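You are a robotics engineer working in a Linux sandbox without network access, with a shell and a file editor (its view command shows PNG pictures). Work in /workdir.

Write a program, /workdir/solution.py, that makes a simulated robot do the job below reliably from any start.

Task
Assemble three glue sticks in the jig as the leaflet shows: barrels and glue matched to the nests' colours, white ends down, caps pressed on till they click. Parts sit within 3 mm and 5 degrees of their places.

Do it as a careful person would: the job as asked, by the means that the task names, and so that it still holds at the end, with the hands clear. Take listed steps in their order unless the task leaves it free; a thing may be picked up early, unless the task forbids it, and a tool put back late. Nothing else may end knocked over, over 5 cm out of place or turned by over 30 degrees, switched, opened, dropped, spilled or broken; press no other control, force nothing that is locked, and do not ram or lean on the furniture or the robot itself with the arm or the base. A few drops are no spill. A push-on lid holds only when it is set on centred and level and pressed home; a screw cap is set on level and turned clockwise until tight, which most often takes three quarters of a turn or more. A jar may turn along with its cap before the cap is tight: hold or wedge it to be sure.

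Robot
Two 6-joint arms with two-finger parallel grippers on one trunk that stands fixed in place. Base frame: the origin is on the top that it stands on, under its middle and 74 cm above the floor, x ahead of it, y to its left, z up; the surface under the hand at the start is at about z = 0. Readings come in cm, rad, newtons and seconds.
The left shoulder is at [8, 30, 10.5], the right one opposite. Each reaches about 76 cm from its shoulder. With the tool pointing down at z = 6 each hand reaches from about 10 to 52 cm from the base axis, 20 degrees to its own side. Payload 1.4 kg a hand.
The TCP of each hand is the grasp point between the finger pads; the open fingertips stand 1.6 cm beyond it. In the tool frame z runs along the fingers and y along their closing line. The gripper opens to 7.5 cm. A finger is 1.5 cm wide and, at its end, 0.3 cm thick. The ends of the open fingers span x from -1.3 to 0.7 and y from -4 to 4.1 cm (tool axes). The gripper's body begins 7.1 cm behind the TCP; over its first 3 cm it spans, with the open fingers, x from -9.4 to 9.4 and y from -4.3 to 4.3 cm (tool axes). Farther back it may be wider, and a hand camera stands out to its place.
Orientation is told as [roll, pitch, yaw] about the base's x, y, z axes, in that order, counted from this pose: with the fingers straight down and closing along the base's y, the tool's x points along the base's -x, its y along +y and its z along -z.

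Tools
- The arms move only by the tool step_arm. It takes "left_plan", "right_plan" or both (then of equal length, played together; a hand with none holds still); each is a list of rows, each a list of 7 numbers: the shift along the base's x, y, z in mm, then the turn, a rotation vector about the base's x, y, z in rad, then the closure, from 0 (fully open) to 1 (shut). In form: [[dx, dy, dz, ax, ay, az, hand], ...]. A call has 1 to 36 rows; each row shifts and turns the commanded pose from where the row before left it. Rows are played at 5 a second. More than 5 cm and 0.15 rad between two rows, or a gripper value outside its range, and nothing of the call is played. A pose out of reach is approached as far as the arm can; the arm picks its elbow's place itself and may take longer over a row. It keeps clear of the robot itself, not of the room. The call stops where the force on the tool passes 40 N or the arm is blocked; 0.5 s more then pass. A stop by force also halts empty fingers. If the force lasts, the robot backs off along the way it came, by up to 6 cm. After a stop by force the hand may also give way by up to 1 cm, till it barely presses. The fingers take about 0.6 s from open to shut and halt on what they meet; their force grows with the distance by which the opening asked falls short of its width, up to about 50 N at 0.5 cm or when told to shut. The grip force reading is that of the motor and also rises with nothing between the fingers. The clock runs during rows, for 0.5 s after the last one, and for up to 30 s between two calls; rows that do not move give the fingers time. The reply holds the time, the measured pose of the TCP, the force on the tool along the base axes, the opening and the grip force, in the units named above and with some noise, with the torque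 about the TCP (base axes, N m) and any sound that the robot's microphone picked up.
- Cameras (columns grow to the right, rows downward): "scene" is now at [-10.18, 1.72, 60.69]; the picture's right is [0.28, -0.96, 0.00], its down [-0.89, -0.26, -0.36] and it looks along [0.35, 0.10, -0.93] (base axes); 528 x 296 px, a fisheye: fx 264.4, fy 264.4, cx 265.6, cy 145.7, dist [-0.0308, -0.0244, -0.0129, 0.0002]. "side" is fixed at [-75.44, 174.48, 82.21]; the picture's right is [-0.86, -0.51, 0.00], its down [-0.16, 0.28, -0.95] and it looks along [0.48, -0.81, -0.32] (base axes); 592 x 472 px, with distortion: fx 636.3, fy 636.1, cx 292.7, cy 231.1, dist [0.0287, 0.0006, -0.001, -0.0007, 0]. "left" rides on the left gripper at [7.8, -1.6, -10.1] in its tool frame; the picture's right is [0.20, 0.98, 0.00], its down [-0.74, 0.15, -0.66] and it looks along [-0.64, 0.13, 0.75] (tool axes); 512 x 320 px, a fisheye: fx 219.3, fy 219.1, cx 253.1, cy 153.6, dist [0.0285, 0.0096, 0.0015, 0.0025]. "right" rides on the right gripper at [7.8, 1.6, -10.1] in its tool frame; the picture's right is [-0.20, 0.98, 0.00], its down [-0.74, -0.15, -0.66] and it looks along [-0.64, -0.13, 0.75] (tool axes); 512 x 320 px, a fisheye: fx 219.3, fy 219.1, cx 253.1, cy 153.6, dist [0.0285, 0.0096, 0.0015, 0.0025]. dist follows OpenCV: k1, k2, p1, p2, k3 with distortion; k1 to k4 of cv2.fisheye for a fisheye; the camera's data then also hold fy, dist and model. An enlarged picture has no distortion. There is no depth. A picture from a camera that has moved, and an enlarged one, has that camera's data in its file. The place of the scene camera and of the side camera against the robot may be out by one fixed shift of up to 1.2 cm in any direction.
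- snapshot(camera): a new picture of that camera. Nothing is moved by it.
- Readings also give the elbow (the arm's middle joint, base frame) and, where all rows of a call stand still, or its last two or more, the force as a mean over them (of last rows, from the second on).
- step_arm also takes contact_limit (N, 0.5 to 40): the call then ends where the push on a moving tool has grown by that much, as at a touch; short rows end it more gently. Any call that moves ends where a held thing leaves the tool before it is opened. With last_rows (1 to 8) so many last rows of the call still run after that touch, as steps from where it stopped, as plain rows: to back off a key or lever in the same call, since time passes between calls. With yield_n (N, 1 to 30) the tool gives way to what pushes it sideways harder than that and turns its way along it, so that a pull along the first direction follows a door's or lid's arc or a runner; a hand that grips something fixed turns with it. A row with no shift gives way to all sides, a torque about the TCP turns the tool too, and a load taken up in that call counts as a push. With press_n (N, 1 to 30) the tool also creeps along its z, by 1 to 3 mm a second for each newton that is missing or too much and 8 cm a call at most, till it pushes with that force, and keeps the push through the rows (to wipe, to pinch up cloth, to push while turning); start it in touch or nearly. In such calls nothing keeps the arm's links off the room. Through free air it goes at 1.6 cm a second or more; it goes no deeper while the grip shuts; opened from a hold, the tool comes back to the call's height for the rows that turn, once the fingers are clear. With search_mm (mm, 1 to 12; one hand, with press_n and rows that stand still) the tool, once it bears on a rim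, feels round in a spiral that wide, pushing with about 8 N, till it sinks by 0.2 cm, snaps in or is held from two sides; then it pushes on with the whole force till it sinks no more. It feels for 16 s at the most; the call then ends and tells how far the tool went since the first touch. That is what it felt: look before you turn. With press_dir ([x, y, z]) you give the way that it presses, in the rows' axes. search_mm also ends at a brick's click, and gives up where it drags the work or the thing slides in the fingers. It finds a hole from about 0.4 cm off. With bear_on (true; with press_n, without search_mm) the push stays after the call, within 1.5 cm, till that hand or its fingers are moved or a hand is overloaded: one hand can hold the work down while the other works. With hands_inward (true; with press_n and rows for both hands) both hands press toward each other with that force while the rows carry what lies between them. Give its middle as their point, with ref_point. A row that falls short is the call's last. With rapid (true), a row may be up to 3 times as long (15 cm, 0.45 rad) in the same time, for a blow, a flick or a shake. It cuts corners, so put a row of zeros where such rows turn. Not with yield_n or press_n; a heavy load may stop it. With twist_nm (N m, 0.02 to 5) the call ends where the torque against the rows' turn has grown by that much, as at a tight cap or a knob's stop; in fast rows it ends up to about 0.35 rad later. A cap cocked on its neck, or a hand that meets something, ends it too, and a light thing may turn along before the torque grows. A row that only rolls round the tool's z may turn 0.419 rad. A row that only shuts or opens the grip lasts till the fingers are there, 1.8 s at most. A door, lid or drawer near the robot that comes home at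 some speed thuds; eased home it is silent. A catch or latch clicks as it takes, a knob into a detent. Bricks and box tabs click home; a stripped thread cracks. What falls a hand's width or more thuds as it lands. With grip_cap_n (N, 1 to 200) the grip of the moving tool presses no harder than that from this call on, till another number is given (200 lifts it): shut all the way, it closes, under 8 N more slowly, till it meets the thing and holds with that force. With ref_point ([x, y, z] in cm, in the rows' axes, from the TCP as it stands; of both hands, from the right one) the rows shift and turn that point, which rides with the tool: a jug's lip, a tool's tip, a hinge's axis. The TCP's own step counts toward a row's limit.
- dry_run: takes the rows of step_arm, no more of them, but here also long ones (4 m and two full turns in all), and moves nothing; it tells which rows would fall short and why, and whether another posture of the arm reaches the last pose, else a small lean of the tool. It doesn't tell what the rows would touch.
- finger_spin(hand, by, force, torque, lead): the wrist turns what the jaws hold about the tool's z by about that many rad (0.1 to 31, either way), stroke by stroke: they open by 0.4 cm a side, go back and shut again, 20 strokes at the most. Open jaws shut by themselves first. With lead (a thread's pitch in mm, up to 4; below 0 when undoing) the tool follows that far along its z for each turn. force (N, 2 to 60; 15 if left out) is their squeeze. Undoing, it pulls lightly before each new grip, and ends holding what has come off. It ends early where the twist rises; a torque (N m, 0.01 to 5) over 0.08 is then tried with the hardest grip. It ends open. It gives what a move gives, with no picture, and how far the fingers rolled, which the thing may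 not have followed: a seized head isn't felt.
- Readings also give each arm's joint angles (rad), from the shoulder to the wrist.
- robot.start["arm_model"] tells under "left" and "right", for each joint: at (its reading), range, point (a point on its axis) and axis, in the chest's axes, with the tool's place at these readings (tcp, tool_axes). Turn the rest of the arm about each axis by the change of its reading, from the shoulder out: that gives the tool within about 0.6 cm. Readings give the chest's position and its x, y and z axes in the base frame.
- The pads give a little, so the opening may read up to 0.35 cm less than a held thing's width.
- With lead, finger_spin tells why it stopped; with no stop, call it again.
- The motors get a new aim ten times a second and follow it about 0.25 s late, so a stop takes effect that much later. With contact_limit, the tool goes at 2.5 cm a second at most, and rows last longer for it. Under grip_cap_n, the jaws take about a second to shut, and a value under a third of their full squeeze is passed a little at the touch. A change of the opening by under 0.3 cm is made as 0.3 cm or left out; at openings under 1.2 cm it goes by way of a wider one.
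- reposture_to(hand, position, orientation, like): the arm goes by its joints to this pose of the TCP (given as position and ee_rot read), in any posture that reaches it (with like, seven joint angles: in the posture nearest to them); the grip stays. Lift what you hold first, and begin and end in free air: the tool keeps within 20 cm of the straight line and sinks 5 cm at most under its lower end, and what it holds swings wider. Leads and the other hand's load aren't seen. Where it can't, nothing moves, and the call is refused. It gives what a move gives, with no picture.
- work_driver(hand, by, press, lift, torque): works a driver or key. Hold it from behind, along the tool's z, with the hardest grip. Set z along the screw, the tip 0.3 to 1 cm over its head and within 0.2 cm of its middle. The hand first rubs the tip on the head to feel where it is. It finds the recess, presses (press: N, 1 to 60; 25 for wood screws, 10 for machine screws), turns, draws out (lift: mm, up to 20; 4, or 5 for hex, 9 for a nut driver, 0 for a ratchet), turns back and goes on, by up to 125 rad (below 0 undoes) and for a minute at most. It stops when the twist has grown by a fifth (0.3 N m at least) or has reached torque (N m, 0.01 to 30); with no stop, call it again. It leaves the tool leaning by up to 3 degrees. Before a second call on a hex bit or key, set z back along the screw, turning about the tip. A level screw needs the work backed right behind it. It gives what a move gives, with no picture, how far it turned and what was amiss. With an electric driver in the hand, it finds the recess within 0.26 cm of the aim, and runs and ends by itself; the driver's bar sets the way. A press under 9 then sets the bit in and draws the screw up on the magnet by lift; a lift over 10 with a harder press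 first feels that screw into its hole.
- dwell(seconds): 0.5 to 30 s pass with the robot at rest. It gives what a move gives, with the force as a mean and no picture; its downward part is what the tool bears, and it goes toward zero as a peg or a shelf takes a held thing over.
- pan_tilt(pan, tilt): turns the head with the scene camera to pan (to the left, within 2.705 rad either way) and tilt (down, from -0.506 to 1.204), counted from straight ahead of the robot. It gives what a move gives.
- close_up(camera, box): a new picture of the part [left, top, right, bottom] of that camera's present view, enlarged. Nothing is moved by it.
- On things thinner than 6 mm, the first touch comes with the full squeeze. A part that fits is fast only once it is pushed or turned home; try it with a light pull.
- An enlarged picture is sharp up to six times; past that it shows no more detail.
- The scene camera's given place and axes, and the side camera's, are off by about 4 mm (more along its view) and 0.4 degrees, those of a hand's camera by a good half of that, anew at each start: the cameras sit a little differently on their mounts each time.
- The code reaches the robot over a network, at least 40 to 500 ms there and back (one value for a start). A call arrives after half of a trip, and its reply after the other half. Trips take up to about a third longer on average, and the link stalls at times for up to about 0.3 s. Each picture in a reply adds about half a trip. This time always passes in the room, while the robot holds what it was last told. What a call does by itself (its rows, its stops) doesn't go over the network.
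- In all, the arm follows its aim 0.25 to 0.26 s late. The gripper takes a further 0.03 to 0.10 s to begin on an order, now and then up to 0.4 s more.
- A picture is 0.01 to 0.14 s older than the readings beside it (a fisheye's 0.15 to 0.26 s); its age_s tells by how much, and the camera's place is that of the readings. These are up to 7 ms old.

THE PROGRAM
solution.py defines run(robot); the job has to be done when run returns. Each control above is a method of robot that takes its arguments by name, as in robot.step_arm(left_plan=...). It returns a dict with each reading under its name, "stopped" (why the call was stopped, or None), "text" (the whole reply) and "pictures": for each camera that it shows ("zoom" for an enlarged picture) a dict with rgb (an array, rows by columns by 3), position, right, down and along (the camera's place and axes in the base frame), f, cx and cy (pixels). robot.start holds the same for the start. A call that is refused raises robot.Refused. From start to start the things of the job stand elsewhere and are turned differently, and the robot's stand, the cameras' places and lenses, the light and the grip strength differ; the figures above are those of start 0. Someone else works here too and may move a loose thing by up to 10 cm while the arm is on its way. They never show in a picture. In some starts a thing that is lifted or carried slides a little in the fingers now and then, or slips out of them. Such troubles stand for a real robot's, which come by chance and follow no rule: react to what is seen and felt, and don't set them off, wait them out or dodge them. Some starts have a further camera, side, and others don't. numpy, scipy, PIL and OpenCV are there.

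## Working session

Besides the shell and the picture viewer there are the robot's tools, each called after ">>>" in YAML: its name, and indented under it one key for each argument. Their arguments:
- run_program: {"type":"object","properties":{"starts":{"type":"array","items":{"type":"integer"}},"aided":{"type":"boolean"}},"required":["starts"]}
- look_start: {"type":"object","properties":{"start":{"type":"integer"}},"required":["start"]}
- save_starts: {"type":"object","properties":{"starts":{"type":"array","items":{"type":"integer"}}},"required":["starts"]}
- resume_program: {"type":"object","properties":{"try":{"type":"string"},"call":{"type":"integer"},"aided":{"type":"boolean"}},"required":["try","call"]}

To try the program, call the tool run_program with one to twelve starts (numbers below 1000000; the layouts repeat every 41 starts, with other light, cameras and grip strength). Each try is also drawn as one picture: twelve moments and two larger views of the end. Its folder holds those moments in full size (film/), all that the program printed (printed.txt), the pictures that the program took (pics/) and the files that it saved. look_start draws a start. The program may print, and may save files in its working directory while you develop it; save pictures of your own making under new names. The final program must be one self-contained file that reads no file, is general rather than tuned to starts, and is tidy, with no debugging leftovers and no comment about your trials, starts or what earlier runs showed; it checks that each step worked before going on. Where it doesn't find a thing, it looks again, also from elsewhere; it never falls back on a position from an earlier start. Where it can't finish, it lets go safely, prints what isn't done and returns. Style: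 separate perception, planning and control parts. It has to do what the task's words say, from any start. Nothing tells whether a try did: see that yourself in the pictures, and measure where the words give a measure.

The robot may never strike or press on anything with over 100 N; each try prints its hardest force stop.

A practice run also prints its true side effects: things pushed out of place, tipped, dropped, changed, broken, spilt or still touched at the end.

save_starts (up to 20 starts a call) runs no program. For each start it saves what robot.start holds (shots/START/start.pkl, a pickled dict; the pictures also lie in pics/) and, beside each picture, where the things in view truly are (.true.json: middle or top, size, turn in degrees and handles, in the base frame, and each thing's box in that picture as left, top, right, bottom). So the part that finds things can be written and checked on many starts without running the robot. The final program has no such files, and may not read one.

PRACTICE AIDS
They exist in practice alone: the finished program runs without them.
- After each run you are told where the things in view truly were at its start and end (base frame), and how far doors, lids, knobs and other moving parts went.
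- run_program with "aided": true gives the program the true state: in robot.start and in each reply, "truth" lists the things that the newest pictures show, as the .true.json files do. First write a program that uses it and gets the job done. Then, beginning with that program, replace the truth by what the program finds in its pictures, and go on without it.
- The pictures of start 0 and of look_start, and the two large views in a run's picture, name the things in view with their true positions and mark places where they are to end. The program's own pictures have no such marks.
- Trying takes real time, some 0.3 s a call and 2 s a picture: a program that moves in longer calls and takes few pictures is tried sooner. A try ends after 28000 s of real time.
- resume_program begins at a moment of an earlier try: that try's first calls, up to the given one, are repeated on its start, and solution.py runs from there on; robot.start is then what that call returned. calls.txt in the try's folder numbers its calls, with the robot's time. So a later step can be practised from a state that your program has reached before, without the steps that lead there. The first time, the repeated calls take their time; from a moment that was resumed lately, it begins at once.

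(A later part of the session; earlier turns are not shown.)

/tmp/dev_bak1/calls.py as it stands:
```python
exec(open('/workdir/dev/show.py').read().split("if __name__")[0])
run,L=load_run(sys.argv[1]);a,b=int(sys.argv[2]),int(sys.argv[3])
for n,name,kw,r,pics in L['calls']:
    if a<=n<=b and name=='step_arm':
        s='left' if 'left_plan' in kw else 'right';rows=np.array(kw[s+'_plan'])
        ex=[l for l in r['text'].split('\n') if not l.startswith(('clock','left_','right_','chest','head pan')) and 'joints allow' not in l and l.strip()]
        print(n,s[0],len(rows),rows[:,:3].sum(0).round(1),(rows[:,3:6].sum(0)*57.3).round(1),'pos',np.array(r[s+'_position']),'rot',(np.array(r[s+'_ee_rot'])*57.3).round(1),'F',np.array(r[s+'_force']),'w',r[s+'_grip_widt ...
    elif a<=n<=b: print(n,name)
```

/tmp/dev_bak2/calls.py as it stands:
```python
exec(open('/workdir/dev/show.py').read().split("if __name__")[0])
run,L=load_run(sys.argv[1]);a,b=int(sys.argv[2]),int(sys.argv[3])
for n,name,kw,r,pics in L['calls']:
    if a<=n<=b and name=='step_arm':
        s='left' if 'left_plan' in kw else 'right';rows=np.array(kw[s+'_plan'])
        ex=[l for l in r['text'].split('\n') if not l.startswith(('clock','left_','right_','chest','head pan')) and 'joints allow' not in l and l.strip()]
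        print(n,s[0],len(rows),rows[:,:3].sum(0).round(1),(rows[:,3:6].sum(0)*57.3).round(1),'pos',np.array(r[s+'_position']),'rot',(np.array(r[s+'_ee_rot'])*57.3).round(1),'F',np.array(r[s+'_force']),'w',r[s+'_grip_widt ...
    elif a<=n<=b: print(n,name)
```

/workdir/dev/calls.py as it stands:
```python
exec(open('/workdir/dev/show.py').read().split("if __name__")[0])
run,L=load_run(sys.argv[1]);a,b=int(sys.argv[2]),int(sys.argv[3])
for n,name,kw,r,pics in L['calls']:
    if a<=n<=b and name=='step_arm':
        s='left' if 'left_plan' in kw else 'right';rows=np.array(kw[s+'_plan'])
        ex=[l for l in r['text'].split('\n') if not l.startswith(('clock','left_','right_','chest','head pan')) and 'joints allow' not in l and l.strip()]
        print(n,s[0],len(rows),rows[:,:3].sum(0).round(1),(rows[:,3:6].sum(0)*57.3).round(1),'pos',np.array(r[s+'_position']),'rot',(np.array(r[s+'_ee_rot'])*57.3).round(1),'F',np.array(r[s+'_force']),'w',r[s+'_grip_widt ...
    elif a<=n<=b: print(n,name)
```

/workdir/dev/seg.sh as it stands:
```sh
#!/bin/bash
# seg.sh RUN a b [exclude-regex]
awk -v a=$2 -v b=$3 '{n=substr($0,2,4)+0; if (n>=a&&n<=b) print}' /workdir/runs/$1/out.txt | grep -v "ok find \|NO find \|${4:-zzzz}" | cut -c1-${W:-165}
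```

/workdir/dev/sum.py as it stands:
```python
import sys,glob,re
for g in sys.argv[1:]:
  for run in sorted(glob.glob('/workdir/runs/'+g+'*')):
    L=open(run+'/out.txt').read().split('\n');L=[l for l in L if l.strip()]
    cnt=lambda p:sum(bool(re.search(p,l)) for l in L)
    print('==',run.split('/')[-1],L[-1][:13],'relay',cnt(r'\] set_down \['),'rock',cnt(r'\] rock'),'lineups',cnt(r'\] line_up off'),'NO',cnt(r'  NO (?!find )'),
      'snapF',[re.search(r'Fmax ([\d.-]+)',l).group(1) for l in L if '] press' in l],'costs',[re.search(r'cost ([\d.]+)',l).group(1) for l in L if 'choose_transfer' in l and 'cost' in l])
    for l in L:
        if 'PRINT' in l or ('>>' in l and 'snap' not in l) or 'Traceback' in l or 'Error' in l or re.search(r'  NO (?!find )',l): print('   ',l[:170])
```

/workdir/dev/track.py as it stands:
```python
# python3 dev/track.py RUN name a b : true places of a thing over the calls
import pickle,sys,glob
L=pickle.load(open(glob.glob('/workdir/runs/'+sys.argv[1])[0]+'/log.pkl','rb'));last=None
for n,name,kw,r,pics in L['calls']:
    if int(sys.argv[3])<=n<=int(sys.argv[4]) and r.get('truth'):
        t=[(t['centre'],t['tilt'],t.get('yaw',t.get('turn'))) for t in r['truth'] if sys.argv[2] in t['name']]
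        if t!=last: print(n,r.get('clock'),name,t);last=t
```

>>> run_program:
  starts: [12,29,8,39,20,31]
  aided: true

```text
start 12: the program ran to its end; ended at 569 s after 321 calls; force stops 0; side effects: none; picture: runs/016_start12/film.png
truly, at the start (base frame, cm): yellow stick barrel middle [28.9, 42.5, 2.6], turned -90.0 degrees; yellow glue core middle [13.3, -6.3, 4.8], turned -77.0 degrees; purple stick barrel middle [28.9, 55.5, 2.6], turned -90.0 degrees; purple glue core middle [14.6, -12.2, 4.8], turned -77.0 degrees; blue stick barrel middle [28.9, 49.0, 2.6], turned -90.0 degrees; blue glue core middle [12.0, -0.5, 4.8], turned -77.0 degrees; jumbo stick cap middle [31.8, -6.8, 1.9], turned -54.0 degrees; jumbo stick cap middle [35.3, -11.6, 1.9], turned -54.0 degrees; jumbo stick cap middle [38.8, -16.5, 1.9], turned -54.0 degrees; leaflet middle [48.3, 26.3, 13.3], turned -97.0 degrees; stick cap tray middle [35.3, -11.6, 0.6], turned -54.0 degrees; glue core tray middle [13.3, -6.3, 0.6], turned -77.0 degrees
truly, at the end (base frame, cm): yellow stick barrel middle [29.1, 42.6, 2.0], turned 7.0 degrees; yellow glue core middle [13.3, -6.3, 4.8], turned -77.0 degrees; purple stick barrel middle [28.0, 20.0, 6.4], turned -150.0 degrees; purple glue core middle [27.9, 20.0, 7.8], turned -32.0 degrees; blue stick barrel middle [28.0, 12.5, 6.4], turned -111.0 degrees; blue glue core middle [28.0, 12.6, 7.8], turned -39.0 degrees; jumbo stick cap middle [28.0, 12.5, 11.5], turned -67.0 degrees; jumbo stick cap middle [28.0, 20.0, 11.5], turned 15.0 degrees; jumbo stick cap middle [38.8, -16.5, 1.9], turned -54.0 degrees; leaflet middle [48.3, 26.3, 13.3], turned -97.0 degrees
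[39] Setback: the blue barrel cannot be brought there with this grip
[55] Setback: the left arm finds no free way
[57] Setback: the left arm finds no free way
[102] Setback: the yellow barrel is not where it was
[112] Setback: the yellow barrel is not where it was
[118] Setback: no hand can bring the yellow barrel to the jig
[120] Setback: the right arm finds no free way
[122] Setback: the right arm finds no free way
[156] Setback: no hand can bring the yellow barrel to the jig
[157] Setback: no hand can bring the yellow barrel to the jig
[158] Setback: no hand can bring the yellow barrel to the jig
[159] Setback: no hand can bring the yellow barrel to the jig
[321] Not done: the barrel of the yellow stick, the core of the yellow stick, the cap of the yellow stick.

start 29: the program ran to its end; ended at 781 s after 488 calls; force stops 0; side effects: none; picture: runs/016_start29/film.png
truly, at the start (base frame, cm): yellow stick barrel middle [28.9, 2.5, 2.6], turned -90.0 degrees; yellow glue core middle [11.0, -49.4, 4.8], turned -111.0 degrees; purple stick barrel middle [28.9, 15.5, 2.6], turned -90.0 degrees; purple glue core middle [8.9, -55.0, 4.8], turned -111.0 degrees; blue stick barrel middle [28.9, 9.0, 2.6], turned -90.0 degrees; blue glue core middle [13.2, -43.8, 4.8], turned -111.0 degrees; jumbo stick cap middle [34.1, -47.3, 1.9], turned -118.0 degrees; jumbo stick cap middle [31.2, -52.6, 1.9], turned -118.0 degrees; jumbo stick cap middle [28.4, -57.9, 1.9], turned -118.0 degrees; leaflet middle [48.8, -8.4, 13.3], turned -81.0 degrees; stick cap tray middle [31.2, -52.6, 0.6], turned -118.0 degrees; glue core tray middle [11.0, -49.4, 0.6], turned -111.0 degrees
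truly, at the end (base frame, cm): yellow stick barrel middle [28.0, -12.5, 6.4], turned -154.0 degrees; yellow glue core middle [28.0, -12.5, 7.8], turned 30.0 degrees; purple stick barrel middle [28.0, -20.0, 6.4], turned -157.0 degrees; purple glue core middle [28.0, -20.0, 7.8], turned 9.0 degrees; blue stick barrel middle [28.0, -27.5, 6.4], turned -155.0 degrees; blue glue core middle [27.9, -27.5, 7.8], turned 0.0 degrees; jumbo stick cap middle [28.0, -12.5, 11.5], turned -17.0 degrees; jumbo stick cap middle [28.0, -20.0, 11.5], turned -16.0 degrees; jumbo stick cap middle [28.0, -27.5, 11.5], turned -38.0 degrees
[488] All three glue sticks are assembled.

start 8: the program ran to its end; ended at 761 s after 564 calls; force stops 0; side effects: none; picture: runs/016_start8/film.png
truly, at the start (base frame, cm): yellow stick barrel middle [28.9, 22.5, 2.6], turned -90.0 degrees; yellow glue core middle [19.9, -27.6, 4.8], turned -116.0 degrees; purple stick barrel middle [28.9, 35.5, 2.6], turned -90.0 degrees; purple glue core middle [17.3, -33.0, 4.8], turned -116.0 degrees; blue stick barrel middle [28.9, 29.0, 2.6], turned -90.0 degrees; blue glue core middle [22.5, -22.2, 4.8], turned -116.0 degrees; jumbo stick cap middle [38.0, -25.7, 1.9], turned -63.0 degrees; jumbo stick cap middle [40.8, -31.0, 1.9], turned -63.0 degrees; jumbo stick cap middle [43.5, -36.3, 1.9], turned -63.0 degrees; stick cap tray middle [40.8, -31.0, 0.6], turned -63.0 degrees; glue core tray middle [19.9, -27.6, 0.6], turned -116.0 degrees; leaflet middle [51.8, 9.2, 13.3], turned -94.0 degrees
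truly, at the end (base frame, cm): yellow stick barrel middle [28.0, 7.5, 6.4], turned 167.0 degrees; yellow glue core middle [28.0, 7.5, 7.8], turned -77.0 degrees; purple stick barrel middle [28.0, 0.0, 6.4], turned -147.0 degrees; purple glue core middle [28.0, -0.1, 7.8], turned -32.0 degrees; blue stick barrel middle [28.0, -7.5, 6.4], turned -149.0 degrees; blue glue core middle [28.0, -7.5, 7.8], turned -100.0 degrees; jumbo stick cap middle [28.0, -7.5, 11.5], turned -4.0 degrees; jumbo stick cap middle [28.0, 0.0, 11.5], turned -6.0 degrees; jumbo stick cap middle [28.0, 7.5, 11.5], turned 8.0 degrees
[120] Setback: the place for the yellow barrel is not seen
[158] Setback: the place for the yellow barrel is not seen
[564] All three glue sticks are assembled.

start 39: the program ran to its end; ended at 585 s after 437 calls; force stops 0; side effects: none; picture: runs/016_start39/film.png
truly, at the start (base frame, cm): yellow stick barrel middle [28.9, 2.5, 2.6], turned -90.0 degrees; yellow glue core middle [18.4, -47.5, 4.8], turned -70.0 degrees; purple stick barrel middle [28.9, 15.5, 2.6], turned -90.0 degrees; purple glue core middle [20.5, -53.2, 4.8], turned -70.0 degrees; blue stick barrel middle [28.9, 9.0, 2.6], turned -90.0 degrees; blue glue core middle [16.4, -41.9, 4.8], turned -70.0 degrees; jumbo stick cap middle [40.3, -42.7, 1.9], turned -103.0 degrees; jumbo stick cap middle [38.9, -48.6, 1.9], turned -103.0 degrees; jumbo stick cap middle [37.5, -54.4, 1.9], turned -103.0 degrees; glue core tray middle [18.4, -47.5, 0.6], turned -70.0 degrees; stick cap tray middle [38.9, -48.6, 0.6], turned -103.0 degrees; leaflet middle [51.8, -10.5, 13.3], turned -109.0 degrees
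truly, at the end (base frame, cm): yellow stick barrel middle [28.0, -12.5, 6.4], turned -150.0 degrees; yellow glue core middle [28.0, -12.5, 7.8], turned 41.0 degrees; purple stick barrel middle [28.0, -20.0, 6.4], turned -149.0 degrees; purple glue core middle [28.0, -20.0, 7.8], turned 8.0 degrees; blue stick barrel middle [28.0, -27.5, 6.4], turned -145.0 degrees; blue glue core middle [28.0, -27.5, 7.8], turned 20.0 degrees; jumbo stick cap middle [28.0, -12.5, 11.5], turned -13.0 degrees; jumbo stick cap middle [28.0, -20.0, 11.5], turned -23.0 degrees; jumbo stick cap middle [28.0, -27.5, 11.5], turned -33.0 degrees
[207] Setback: the purple core is not seen in the fingers
[437] All three glue sticks are assembled.

start 20: the program ran to its end; ended at 493 s after 423 calls; force stops 0; side effects: none; picture: runs/016_start20/film.png
truly, at the start (base frame, cm): yellow stick barrel middle [28.9, 2.5, 2.6], turned -90.0 degrees; yellow glue core middle [16.7, -49.7, 4.8], turned -84.0 degrees; purple stick barrel middle [28.9, 15.5, 2.6], turned -90.0 degrees; purple glue core middle [17.3, -55.6, 4.8], turned -84.0 degrees; blue stick barrel middle [28.9, 9.0, 2.6], turned -90.0 degrees; blue glue core middle [16.0, -43.7, 4.8], turned -84.0 degrees; jumbo stick cap middle [33.3, -44.3, 1.9], turned -72.0 degrees; jumbo stick cap middle [35.2, -50.0, 1.9], turned -72.0 degrees; jumbo stick cap middle [37.0, -55.7, 1.9], turned -72.0 degrees; glue core tray middle [16.7, -49.7, 0.6], turned -84.0 degrees; stick cap tray middle [35.2, -50.0, 0.6], turned -72.0 degrees; leaflet middle [52.7, -12.4, 13.3], turned -99.0 degrees
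truly, at the end (base frame, cm): yellow stick barrel middle [28.1, -12.5, 6.4], turned -150.0 degrees; yellow glue core middle [28.1, -12.5, 7.8], turned 26.0 degrees; purple stick barrel middle [28.1, -20.0, 6.4], turned -150.0 degrees; purple glue core middle [28.1, -19.9, 7.8], turned 12.0 degrees; blue stick barrel middle [28.0, -27.5, 6.4], turned -149.0 degrees; blue glue core middle [28.0, -27.4, 7.8], turned 6.0 degrees; jumbo stick cap middle [28.0, -27.5, 11.5], turned -42.0 degrees; jumbo stick cap middle [28.1, -12.5, 11.5], turned -2.0 degrees; jumbo stick cap middle [28.1, -20.0, 11.5], turned -2.0 degrees
[423] All three glue sticks are assembled.

start 31: the program ran to its end; ended at 716 s after 429 calls; force stops 0; side effects: none; picture: runs/016_start31/film.png
truly, at the start (base frame, cm): yellow stick barrel middle [28.9, 32.5, 2.6], turned -90.0 degrees; yellow glue core middle [19.9, -11.4, 4.8], turned -87.0 degrees; purple stick barrel middle [28.9, 45.5, 2.6], turned -90.0 degrees; purple glue core middle [20.2, -17.4, 4.8], turned -87.0 degrees; blue stick barrel middle [28.9, 39.0, 2.6], turned -90.0 degrees; blue glue core middle [19.6, -5.4, 4.8], turned -87.0 degrees; jumbo stick cap middle [34.9, -15.8, 1.9], turned -96.0 degrees; jumbo stick cap middle [34.4, -21.8, 1.9], turned -96.0 degrees; jumbo stick cap middle [33.8, -27.7, 1.9], turned -96.0 degrees; stick cap tray middle [34.4, -21.8, 0.6], turned -96.0 degrees; leaflet middle [54.6, 8.5, 13.3], turned -83.0 degrees; glue core tray middle [19.9, -11.4, 0.6], turned -87.0 degrees
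truly, at the end (base frame, cm): yellow stick barrel middle [28.0, 17.5, 6.4], turned -153.0 degrees; yellow glue core middle [28.1, 17.6, 7.8], turned -34.0 degrees; purple stick barrel middle [27.9, 10.0, 6.4], turned -98.0 degrees; purple glue core middle [28.0, 9.9, 7.8], turned -46.0 degrees; blue stick barrel middle [28.0, 2.5, 6.4], turned -143.0 degrees; blue glue core middle [28.0, 2.5, 7.8], turned -64.0 degrees; jumbo stick cap middle [28.0, 2.5, 11.5], turned -75.0 degrees; jumbo stick cap middle [27.9, 10.0, 11.5], turned 14.0 degrees; jumbo stick cap middle [28.0, 17.5, 11.5], turned 14.0 degrees
[429] All three glue sticks are assembled.
```

```bash
cd /workdir; python3 dev/sum.py 016 | grep -v "NO seen_in_seat" | cut -c1-200; W=200 dev/seg.sh 016_start12 0 122 "settle\|ok measure\|find_mouth"; python3 dev/track.py 016_start12 "yellow stick" 0 122
```

```text
== 016_start12 [ 321   568]  relay 1 rock 0 lineups 6 NO 6 snapF ['14.1', '24.1'] costs ['1.5', '0.1', '0.8', '4.2', '1.5', '13.7', '1.3', '0.9', '3.4', '0.1', '0.1', '0.9', '0.9']
    [  37    99]   NO measure_grip barrel blue like 0.58 sup 0.34 n 68 d [-0.03  0.03  0.3 ] 1.3deg centre [ 24.82 -14.89   8.74] tilt 88.8 true [25.4, -14.3, 5.1] 36
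    [  39    99] PRINT Setback: the blue barrel cannot be brought there with this grip
    [  55   127] PRINT Setback: the left arm finds no free way
    [  57   132] PRINT Setback: the left arm finds no free way
    [  80   165]   NO measure_grip barrel purple like 0.58 sup 0.50 n 82 d [-0.03  0.01 -0.01] 0.2deg centre [27.77 20.2  10.8 ] tilt 0.5 true [28.1, 20.0, 10.8] 0
    [ 102   202]   NO sight barrel yellow like 0.23 sup 0.21 n 48 d [-0.51 -0.35  0.09] 6.9deg centre [28.19 42.75  2.24] tilt 94.6 true [29.1, 42.6, 2.0] 90
    [ 102   202] PRINT Setback: the yellow barrel is not where it was
    [ 112   229]   NO sight barrel yellow like 0.93 sup 0.40 n 110 d [-0.93  0.51  0.38] 3.2deg centre [27.95 43.21  2.12] tilt 92.9 true [29.1, 42.6, 2.0] 90
    [ 112   229] PRINT Setback: the yellow barrel is not where it was
    [ 118   236] PRINT Setback: no hand can bring the yellow barrel to the jig
    [ 120   254] PRINT Setback: the right arm finds no free way
    [ 122   259] PRINT Setback: the right arm finds no free way
    [ 156   309] PRINT Setback: no hand can bring the yellow barrel to the jig
    [ 157   309] PRINT Setback: no hand can bring the yellow barrel to the jig
    [ 158   309] PRINT Setback: no hand can bring the yellow barrel to the jig
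    [ 159   309] PRINT Setback: no hand can bring the yellow barrel to the jig
    [ 321   568] PRINT Not done: the barrel of the yellow stick, the core of the yellow stick, the cap of the yellow stick.
== 016_start20 [ 423   493]  relay 0 rock 1 lineups 9 NO 0 snapF ['17.6', '13.0', '25.1'] costs ['3.5', '3.2', '4.4', '0.2', '0.2', '0.1', '0.7', '0.8', '0.6']
    [ 423   493] PRINT All three glue sticks are assembled.
== 016_start29 [ 488   781]  relay 3 rock 0 lineups 9 NO 1 snapF ['15.3', '11.4', '18.6'] costs ['1.4', '1.1', '1.5', '1.1', '1.4', '1.1', '0.1', '0.1', '0.1', '0.7', '0.8', '0.7']
    [ 247   457]   NO measure_grip core blue like 0.94 sup 0.43 n 67 d [ 0.01  0.76 -1.6 ] 5.7deg centre [ 13.06 -43.81   8.18] tilt 5.1 true [13.2, -43.7, 7.2] 1
    [ 488   781] PRINT All three glue sticks are assembled.
== 016_start31 [ 429   716]  relay 1 rock 1 lineups 9 NO 0 snapF ['20.0', '18.3', '20.0', '23.9'] costs ['2.8', '3.2', '1.3', '1.8', '0.1', '0.1', '0.1', '0.8', '1.0', '1.3']
    [ 413   688]    >> step_arm stops so far: 1 | stopped in row 2 (right hand): the arm was blocked; the commanded pose is now the measured one
    [ 414   690]    >> step_arm stops so far: 1
    [ 415   692]    >> step_arm stops so far: 1
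    [ 416   693]    >> step_arm stops so far: 1
    [ 417   694]    >> step_arm stops so far: 1
    [ 418   696]    >> step_arm stops so far: 1
    [ 419   697]    >> step_arm stops so far: 1
    [ 421   701]    >> step_arm stops so far: 2
    [ 422   702]    >> step_arm stops so far: 2
    [ 424   708]    >> step_arm stops so far: 2
    [ 425   710]    >> step_arm stops so far: 2
    [ 426   711]    >> step_arm stops so far: 2
    [ 427   712]    >> step_arm stops so far: 2
    [ 428   714]    >> step_arm stops so far: 2
    [ 429   716]    >> step_arm stops so far: 2
    [ 429   716] PRINT All three glue sticks are assembled.
== 016_start39 [ 437   585]  relay 1 rock 0 lineups 9 NO 6 snapF ['23.7', '13.9', '18.0'] costs ['3.4', '3.0', '4.2', '0.1', '0.1', '0.1', '0.1', '0.7', '0.7', '0.7']
    [ 203   296]   NO measure_grip core purple like 0.55 sup 0.48 n 73 d [ 0.01  0.34 -0.88] 1.9deg centre [ 21.66 -52.88   8.62] tilt 1.9 true [20.5, -52.9, 6.8] 0
    [ 204   296]   NO measure_grip core purple like 0.66 sup 0.49 n 77 d [ 0.09  0.13 -1.6 ] 0.3deg centre [ 21.66 -52.95   7.9 ] tilt 0.3 true [20.5, -52.9, 6.8] 0
    [ 205   296]   NO measure_grip core purple like 0.65 sup 0.48 n 76 d [ 0.17 -0.02 -1.48] 2.2deg centre [ 21.67 -52.97   8.01] tilt 2.1 true [20.5, -52.9, 6.8] 0
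    [ 206   296]   NO measure_grip core purple like 0.71 sup 0.49 n 78 d [ 0.13  0.06 -1.78] 1.2deg centre [ 21.66 -52.96   7.72] tilt 1.1 true [20.5, -52.9, 6.8] 0
    [ 207   296]   NO measure_grip core purple like 0.66 sup 0.48 n 75 d [ 0.17 -0.03 -1.47] 2.3deg centre [ 21.67 -52.97   8.03] tilt 2.2 true [20.5, -52.9, 6.8] 0
    [ 207   296] PRINT Setback: the purple core is not seen in the fingers
    [ 211   303]   NO measure_grip core purple like 0.39 sup 0.41 n 61 d [ 0.05  0.33 -0.29] 1.9deg centre [ 21.71 -53.06   9.71] tilt 1.5 true [20.6, -53.0, 7.3] 1
    [ 437   585] PRINT All three glue sticks are assembled.
== 016_start8 [ 564   761]  relay 3 rock 2 lineups 11 NO 9 snapF ['16.9', '16.6', '16.7'] costs ['3.0', '2.4', '3.6', '2.3', '2.0', '2.8', '0.1', '1.2', '0.0', '0.2', '0.7', '0.7', '0.9']
    [ 111   175]   NO find_mouth jig  like 0.13 sup 0.35 n 56 d [-0.06 -0.03 -0.  ] 0.1deg
    [ 118   181]   NO find_mouth jig  like 0.02 sup 0.35 n 68 d [ 0.04  0.13 -0.12] 0.3deg
    [ 119   181]   NO find_mouth jig  like 0.02 sup 0.38 n 69 d [ 0.11 -0.16 -0.2 ] 0.2deg
    [ 120   181]   NO find_mouth jig  like 0.02 sup 0.38 n 73 d [-0.22  0.18 -0.11] 0.1deg
    [ 120   181] PRINT Setback: the place for the yellow barrel is not seen
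    [ 150   227]   NO find_mouth jig  like 0.14 sup 0.38 n 58 d [ 0.16  0.03 -0.06] 0.1deg
    [ 156   233]   NO find_mouth jig  like 0.17 sup 0.38 n 76 d [-0.03  0.02 -0.08] 0.1deg
    [ 157   233]   NO find_mouth jig  like 0.12 sup 0.42 n 85 d [-0.28  0.03 -0.1 ] 0.2deg
    [ 158   233]   NO find_mouth jig  like 0.15 sup 0.36 n 74 d [-0.1   0.07 -0.07] 0.1deg
    [ 158   233] PRINT Setback: the place for the yellow barrel is not seen
    [ 160   242]    >> step_arm stopped in row 17 (left hand): the held thing left the tool; the commanded pose is now the measured one
    [ 197   314]    >> step_arm left hand out of reach, approached as far as the arm can: row 1 (row 1: the arm would meet the robot's body; short by 1.2 cm and 0.0 rad)
    [ 198   315]    >> step_arm left hand out of reach, approached as far as the arm can: row 1 (row 1: the arm would meet the robot's body; short by 1.1 cm and 0.0 rad)
    [ 199   316]    >> step_arm left hand out of reach, approached as far as the arm can: row 1 (row 1: the arm would meet the robot's body; short by 1.2 cm and 0.0 rad)
    [ 200   316]    >> step_arm left hand out of reach, approached as far as the arm can: row 1 (row 1: the arm would meet the robot's body; short by 1.2 cm and 0.0 rad)
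    [ 232   361]    >> step_arm left hand out of reach, approached as far as the arm can: row 5 (row 5: joint 4 at its end (1 is at the shoulder); short by 1.1 cm and 0.0 rad
    [ 233   362]    >> step_arm left hand out of reach, approached as far as the arm can: row 1 (row 1: joint 4 at its end (1 is at the shoulder); short by 0.6 cm and 0.0 rad
    [ 564   761] PRINT All three glue sticks are assembled.
[   5    10]   ok find_jig jig  like 1.00 sup 0.94 n 567 d [-0.24 -0.22  0.28] 0.2deg
[   5    10] find_jig (np.True_, array([27.8, 20.1,  0. ]), np.float64(0.0001), ('yellow', 'purple', 'blue'), array([1.  , 0.99, 1.01], dtype=float32), array([ 0.  ,  0.  , -0.28]))
[  10    10] survey leaflet [38.82 27.47 -5.16] spots 11 yellow barrel [28.7 42.6  2.5]; blue barrel [28.8 49.2  2.4]; yellow core [13.2 -6.2  4.7]; purple core [ 14.5 -12.1   4.7]; blue core [11.9 -0
[  12    35]   ok calibrate jig  like 1.00 sup 0.93 n 549 d [ 0.64 -1.67  0.27] 3.8deg
[  14    38]   ok calibrate jig  like 1.00 sup 0.90 n 528 d [-0.07  0.04 -0.12] 0.2deg
[  16    42]   ok calibrate jig  like 0.93 sup 0.90 n 508 d [-0.01 -0.08  0.21] 0.3deg
[  16    42] calibrate (array([-0.25,  0.12, -0.34,  2.44,  1.11, -2.32]), array([0.98, 0.98, 1.04], dtype=float32))
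[  19    52]   ok calibrate jig  like 0.95 sup 0.94 n 528 d [ 0.38 -1.27 -0.4 ] 2.9deg
[  21    55]   ok calibrate jig  like 0.99 sup 0.95 n 533 d [-0.05 -0.18 -0.46] 1.4deg
[  23    57]   ok calibrate jig  like 0.99 sup 0.95 n 550 d [-0.17 -0.22 -0.4 ] 0.7deg
[  23    57] calibrate (array([ 0.85,  0.69, -0.41, -1.71,  1.68, -1.44]), array([0.99, 0.98, 1.03], dtype=float32))
[  25    63] survey leaflet [38.82 27.47 -5.16] spots 11 yellow barrel [28.7 42.6  2.5]; blue barrel [28.8 49.2  2.4]; yellow core [13.2 -6.2  4.7]; purple core [ 14.5 -12.1   4.7]; blue core [11.9 -0
[  25    63] choose_transfer blue barrel [28.81 49.19  2.39] left cost 1.5 stage (array([ 23.8 , -10.7 ,   1.65]), array([-0., -1.,  0.]))
[  28    82]   ok sight barrel blue like 0.93 sup 0.80 n 183 d [-0.6   0.86  0.33] 0.5deg centre [28.2  50.08  2.73] tilt 90.3 true [28.9, 49.0, 2.6] 91
[  30    84]   ok sight barrel blue like 0.94 sup 0.84 n 192 d [-0.02  0.01 -0.01] 0.0deg centre [28.19 50.1   2.72] tilt 90.3 true [28.9, 49.0, 2.6] 91
[  35    92] take left blue barrel cost 1.5 w 3.14 gamma 110 in_tool [ 5.02  0.2  -1.3 ]
[  37    99]   NO measure_grip barrel blue like 0.58 sup 0.34 n 68 d [-0.03  0.03  0.3 ] 1.3deg centre [ 24.82 -14.89   8.74] tilt 88.8 true [25.4, -14.3, 5.1] 36
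[  39    99] set_down raised the blue barrel cannot be brought there with this grip
[  39    99] PRINT Setback: the blue barrel cannot be brought there with this grip
[  41   104] set_down raised the blue barrel cannot be brought there with this grip
[  49   115] lower barrel set down short 1.37 off [ 0.16 -0.7   1.37] F [ 0.8 -1.5  1.7]
[  51   118] set_down [15.8  8.1  0. ] [0. 0. 1.]
[  51   118] check_seat barrel blue
[  54   122] survey leaflet [38.82 27.47 -5.16] spots 7 yellow barrel [28.7 42.6  2.5]; yellow core [13.2 -6.2  4.7]; purple core [ 14.5 -12.1   4.7]; blue core [11.9 -0.4  4.7]; cap [ 38.8 -16.4   1.
[  54   122] choose_transfer blue barrel [15.8  8.1  5.2] left cost 0.1 stage None
[  55   127] take raised the left arm finds no free way
[  55   127] PRINT Setback: the left arm finds no free way
[  55   127] check_seat barrel blue
[  56   127] survey leaflet [38.82 27.47 -5.16] spots 7 yellow barrel [28.7 42.6  2.5]; yellow core [13.2 -6.2  4.7]; purple core [ 14.5 -12.1   4.7]; blue core [11.9 -0.4  4.7]; cap [ 38.8 -16.4   1.
[  56   127] choose_transfer blue barrel [15.8  8.1  5.2] left cost 0.8 stage None
[  57   132] take raised the left arm finds no free way
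[  57   132] PRINT Setback: the left arm finds no free way
[  57   132] check_seat barrel blue
[  58   132] survey leaflet [38.82 27.47 -5.16] spots 7 yellow barrel [28.7 42.6  2.5]; yellow core [13.2 -6.2  4.7]; purple core [ 14.5 -12.1   4.7]; blue core [11.9 -0.4  4.7]; cap [ 38.8 -16.4   1.
[  58   132] choose_transfer purple barrel [28.85 55.76  2.31] left cost 4.2 stage None
[  61   140]   ok sight barrel purple like 0.94 sup 0.83 n 167 d [-0.88  0.83  0.6 ] 0.5deg centre [27.97 56.63  2.92] tilt 90.1 true [28.9, 55.5, 2.6] 91
[  63   142]   ok sight barrel purple like 0.95 sup 0.87 n 198 d [-0.04  0.04  0.04] 0.1deg centre [27.92 56.67  2.94] tilt 90.3 true [28.9, 55.5, 2.6] 91
[  68   150] take left purple barrel cost 4.2 w 3.14 gamma 65 in_tool [4.36 0.25 2.74]
[  80   165]   NO measure_grip barrel purple like 0.58 sup 0.50 n 82 d [-0.03  0.01 -0.01] 0.2deg centre [27.77 20.2  10.8 ] tilt 0.5 true [28.1, 20.0, 10.8] 0
[  90   174] line_up off [-0.02  0.    0.52] tilt 0.7 shift [-0.16  0.04  0.  ] in_tool [4.42 0.24 2.91]
[  94   179] lower barrel insert short 0.10 off [-0.03 -0.1   0.1 ] F [-0.2  1.4  0.9]
[  97   182]   ok seen_in_seat barrel purple like 0.84 sup 0.84 n 113 d [0.1  0.2  0.02] 0.1deg centre [27.74 20.32  6.42] tilt 0.1 true [28.0, 20.0, 6.4] 0
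[  98   186] place barrel purple
[  99   186] survey leaflet [38.82 27.47 -5.16] spots 7 yellow barrel [28.7 42.6  2.5]; yellow core [13.2 -6.2  4.7]; purple core [ 14.5 -12.1   4.7]; blue core [11.9 -0.4  4.7]; cap [ 38.8 -16.4   1.
[  99   186] choose_transfer yellow barrel [28.74 42.6   2.52] left cost 1.5 stage (array([18.6 ,  0.1 ,  1.65]), array([1., 0., 0.]))
[ 102   202]   NO sight barrel yellow like 0.23 sup 0.21 n 48 d [-0.51 -0.35  0.09] 6.9deg centre [28.19 42.75  2.24] tilt 94.6 true [29.1, 42.6, 2.0] 90
[ 102   202] take raised the yellow barrel is not where it was
[ 102   202] PRINT Setback: the yellow barrel is not where it was
[ 107   210]   NO seen_in_seat barrel yellow like 0.00 sup 0.06 n 13 d [ 0.04 -0.07 -0.07] 0.3deg centre [27.85 27.5   6.33] tilt 0.3 true [29.1, 42.6, 2.0] 90
[ 107   210] check_seat barrel yellow
[ 109   210] survey leaflet [38.82 27.47 -5.16] spots 7 yellow core [13.2 -6.2  4.7]; purple core [ 14.5 -12.1   4.7]; blue core [11.9 -0.4  4.7]; cap [ 38.8 -16.4   1.7]; cap [ 35.2 -11.6   1.7]; blu
[ 109   210] choose_transfer yellow barrel [28.9  42.69  2.02] left cost 13.7 stage (array([ 23.8 , -21.1 ,   1.65]), array([0., 1., 0.]))
[ 112   229]   NO sight barrel yellow like 0.93 sup 0.40 n 110 d [-0.93  0.51  0.38] 3.2deg centre [27.95 43.21  2.12] tilt 92.9 true [29.1, 42.6, 2.0] 90
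[ 112   229] take raised the yellow barrel is not where it was
[ 112   229] PRINT Setback: the yellow barrel is not where it was
[ 116   236]   NO seen_in_seat barrel yellow like 0.00 sup 0.09 n 18 d [-0.04 -0.05 -0.42] 0.2deg centre [27.75 27.54  5.98] tilt 0.2 true [29.1, 42.6, 2.0] 90
[ 116   236] check_seat barrel yellow
[ 118   236] survey leaflet [38.82 27.47 -5.16] spots 7 yellow core [13.2 -6.2  4.7]; purple core [ 14.5 -12.1   4.7]; blue core [11.9 -0.4  4.7]; cap [ 38.8 -16.4   1.7]; cap [ 35.2 -11.6   1.7]; blu
[ 118   236] choose_transfer raised no hand can bring the yellow barrel to the jig
[ 118   236] PRINT Setback: no hand can bring the yellow barrel to the jig
[ 118   236] check_seat barrel yellow
[ 119   236] survey leaflet [38.82 27.47 -5.16] spots 7 yellow core [13.2 -6.2  4.7]; purple core [ 14.5 -12.1   4.7]; blue core [11.9 -0.4  4.7]; cap [ 38.8 -16.4   1.7]; cap [ 35.2 -11.6   1.7]; blu
[ 119   236] choose_transfer blue barrel [15.8  8.1  5.2] right cost 1.3 stage None
[ 120   254] take raised the right arm finds no free way
[ 120   254] PRINT Setback: the right arm finds no free way
[ 120   254] check_seat barrel blue
[ 121   254] survey leaflet [38.82 27.47 -5.16] spots 7 yellow core [13.2 -6.2  4.7]; purple core [ 14.5 -12.1   4.7]; blue core [11.9 -0.4  4.7]; cap [ 38.8 -16.4   1.7]; cap [ 35.2 -11.6   1.7]; blu
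[ 121   254] choose_transfer blue barrel [15.8  8.1  5.2] right cost 0.9 stage None
[ 122   259] take raised the right arm finds no free way
[ 122   259] PRINT Setback: the right arm finds no free way
[ 122   259] check_seat barrel blue
1 4.1 step_arm [([28.9, 42.5, 2.6], 91, -90.0)]
36 99.1 step_arm [([29.1, 42.6, 2.0], 90, 7.0)]
```

```bash
cd /workdir; python3 dev/calls.py 016_start31 405 425 | cut -c1-150; dev/seg.sh 016_start31 395 429 "settle\|survey"; python3 dev/multi.py 330 4 016_start12:37,112,117 016_start39:203,206 016_start29:247 016_start8:111,118:find_m
```

```text
405 r 1 [ 0.5 -0.7 -3.3] [-0.1  0.1 -0. ] pos [29.31 16.33 12.24] rot [  2.1 -31.5  61.5] F [0.8 2.1 2.3] w 3.45 
406 r 1 [-0.4  1.9  3. ] [ 0.3 -0.4 -0. ] pos [29.19 16.35 12.24] rot [  2.1 -31.4  61.5] F [-0.5 -1.7 -1.3] w 3.45 
407 r 3 [-12.1 -20.1 -36.5] [-7.6  3.8  0.2] pos [29.06 16.26 12.03] rot [  1.7 -30.7  62. ] F [-1.8 -4.9  3. ] w 3.45 
408 r 2 [ -4.9  -9.5 -14.4] [-3.2  1.6  0. ] pos [29.09 16.22 12.01] rot [  1.8 -30.7  61.8] F [ 2.8  3.6 11.4] w 3.45 
409 r 2 [ -5.1 -10.  -13.5] [-3.2  1.6  0. ] pos [29.   16.18 11.91] rot [  1.6 -30.6  62. ] F [ 1.2  0.4 12.5] w 3.45 
410 r 2 [ -5.3 -10.4 -12.6] [-3.2  1.6  0. ] pos [29.04 16.04 11.81] rot [  1.6 -30.2  61.9] F [ 0.6  0.8 16.1] w 3.45 
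411 r 2 [ -5.5 -10.7 -11.7] [-3.2  1.6  0. ] pos [28.94 16.03 11.74] rot [  1.3 -29.9  62. ] F [ 0.5  0.7 18.3] w 3.45 
412 r 2 [ -5.6 -10.9 -10.8] [-3.2  1.6  0. ] pos [29.04 15.84 11.51] rot [  1.3 -29.4  62. ] F [ 0.6  1.1 20. ] w 3.45 
413 r 2 [ -5.7 -11.2  -9.9] [-3.2  1.6  0. ] pos [29.52 16.94 12.43] rot [  2.  -33.1  61.2] F [0.7 2.5 1.1] w 3.47 stops so far: 1 stopped in row 2 (
414 r 4 [-10.9 -21.4 -38.5] [-7.8  3.9  0.1] pos [29.28 16.38 12.07] rot [  1.5 -31.2  61.9] F [1.  1.2 9.6] w 3.45 stops so far: 1
415 r 2 [ -5.1 -10.  -15. ] [-3.3  1.7  0. ] pos [29.19 16.4  11.89] rot [  1.1 -31.   62.2] F [-1.8 -3.2 10.4] w 3.45 stops so far: 1
416 r 2 [ -5.4 -10.5 -14.1] [-3.3  1.7  0. ] pos [29.37 16.29 11.82] rot [  1.2 -30.9  62. ] F [-1.7 -4.  13.2] w 3.45 stops so far: 1
417 r 2 [ -5.6 -10.9 -13.1] [-3.3  1.7  0. ] pos [29.28 16.28 11.74] rot [  1.  -30.6  62.2] F [-0.7 -1.8 16.7] w 3.45 stops so far: 1
418 r 2 [ -5.8 -11.2 -12.1] [-3.3  1.7  0. ] pos [29.22 16.01 11.44] rot [  1.  -30.   62.2] F [ 0.3  1.1 22.8] w 3.45 stops so far: 1
419 r 2 [ -5.9 -11.5 -11.2] [-3.3  1.7  0. ] pos [29.2  15.96 11.08] rot [  0.7 -29.3  62.2] F [-0.1  0.4 23.9] w 3.45 stops so far: 1
420 r 2 [ -6.  -11.8 -10.2] [-3.3  1.7  0. ] pos [29.34 16.58 12.08] rot [  1.9 -31.7  61.5] F [-0.5 -0.9  1.4] w 3.45 heard: snap stops so far: 2 sto
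421 r 2 [0. 0. 0.] [0. 0. 0.] pos [29.25 16.27 11.43] rot [  1.5 -30.2  61.6] F [-0.7 -0.7 -0.6] w 5.36 stops so far: 2
422 r 4 [ 0.1 -0.3 45. ] [-0.  0. -0.] pos [29.18 15.87 15.51] rot [  1.4 -29.1  61.8] F [-1.5 -3.  -1.8] w 5.36 stops so far: 2
423 close_up
424 r 21 [  38.9 -458.7  373.8] [ 36.1 -61.2 -63.2] pos [ 33.08 -29.87  52.62] rot [-178.9  -76.7  178.6] F [-0.2 -0.2  2.5] w 5.36 stops so far: 2
425 l 1 [ 1.4 -1.4 -3.3] [ 0.4  0.4 -0.1] pos [33.34 29.78 52.74] rot [ 178.1  -76.8 -178.3] F [ 0.6  1.1 -2. ] w 4.6 stops so far: 2
[ 400   670]   ok measure_grip cap None like 0.73 sup 0.97 n 76 d [-0.02 -0.02 -0.04] 0.1deg centre [28.18 18.22 13.53] tilt 0.2 true [28.0, 17.5, 13.5] 1
[ 400   670]   ok find_mouth filled barrel yellow like 0.67 sup 0.88 n 106 d [-0.06  0.05 -0.02] 0.4deg centre [28.15 18.28  6.71] tilt 0.4 true [28.0, 17.5, 6.4] 0
[ 400   670] line_up off [ 0.   -0.05  0.47] tilt 0.2 shift [0.01 0.   0.01] in_tool [1.23 0.19 1.78]
[ 406   678] lower cap insert short 0.10 off [-0.01  0.15  0.1 ] F [-0.5 -1.7 -1.3]
[ 413   688]    >> step_arm stops so far: 1 | stopped in row 2 (right hand): the arm was blocked; the commanded pose is now the measured one
[ 413   688] press False foot [28.5  19.04 10.38] Fmax 20.0 F [0.7 2.5 1.1]
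[ 414   690]    >> step_arm stops so far: 1
[ 415   692]    >> step_arm stops so far: 1
[ 416   693]    >> step_arm stops so far: 1
[ 417   694]    >> step_arm stops so far: 1
[ 418   696]    >> step_arm stops so far: 1
[ 419   697]    >> step_arm stops so far: 1
[ 420   699]    >> step_arm heard: snap | stops so far: 2 | stopped in row 2 (right hand): the arm was blocked; the commanded pose is now the measured one
[ 420   699] press True foot [28.31 18.64  9.99] Fmax 23.9 F [-0.5 -0.9  1.4]
[ 421   701]    >> step_arm stops so far: 2
[ 422   702]    >> step_arm stops so far: 2
[ 423   702]   ok seen_in_seat cap None like 0.76 sup 0.97 n 92 d [-0.03  0.05 -0.09] 0.3deg centre [28.15 18.31 11.42] tilt 0.3 true [28.0, 17.5, 11.5] 0
[ 424   708]    >> step_arm stops so far: 2
[ 424   708] place cap yellow
[ 425   710]    >> step_arm stops so far: 2
[ 426   711]    >> step_arm stops so far: 2
[ 427   712]    >> step_arm stops so far: 2
[ 428   714]    >> step_arm stops so far: 2
[ 429   716]    >> step_arm stops so far: 2
[ 429   716] PRINT All three glue sticks are assembled.
```

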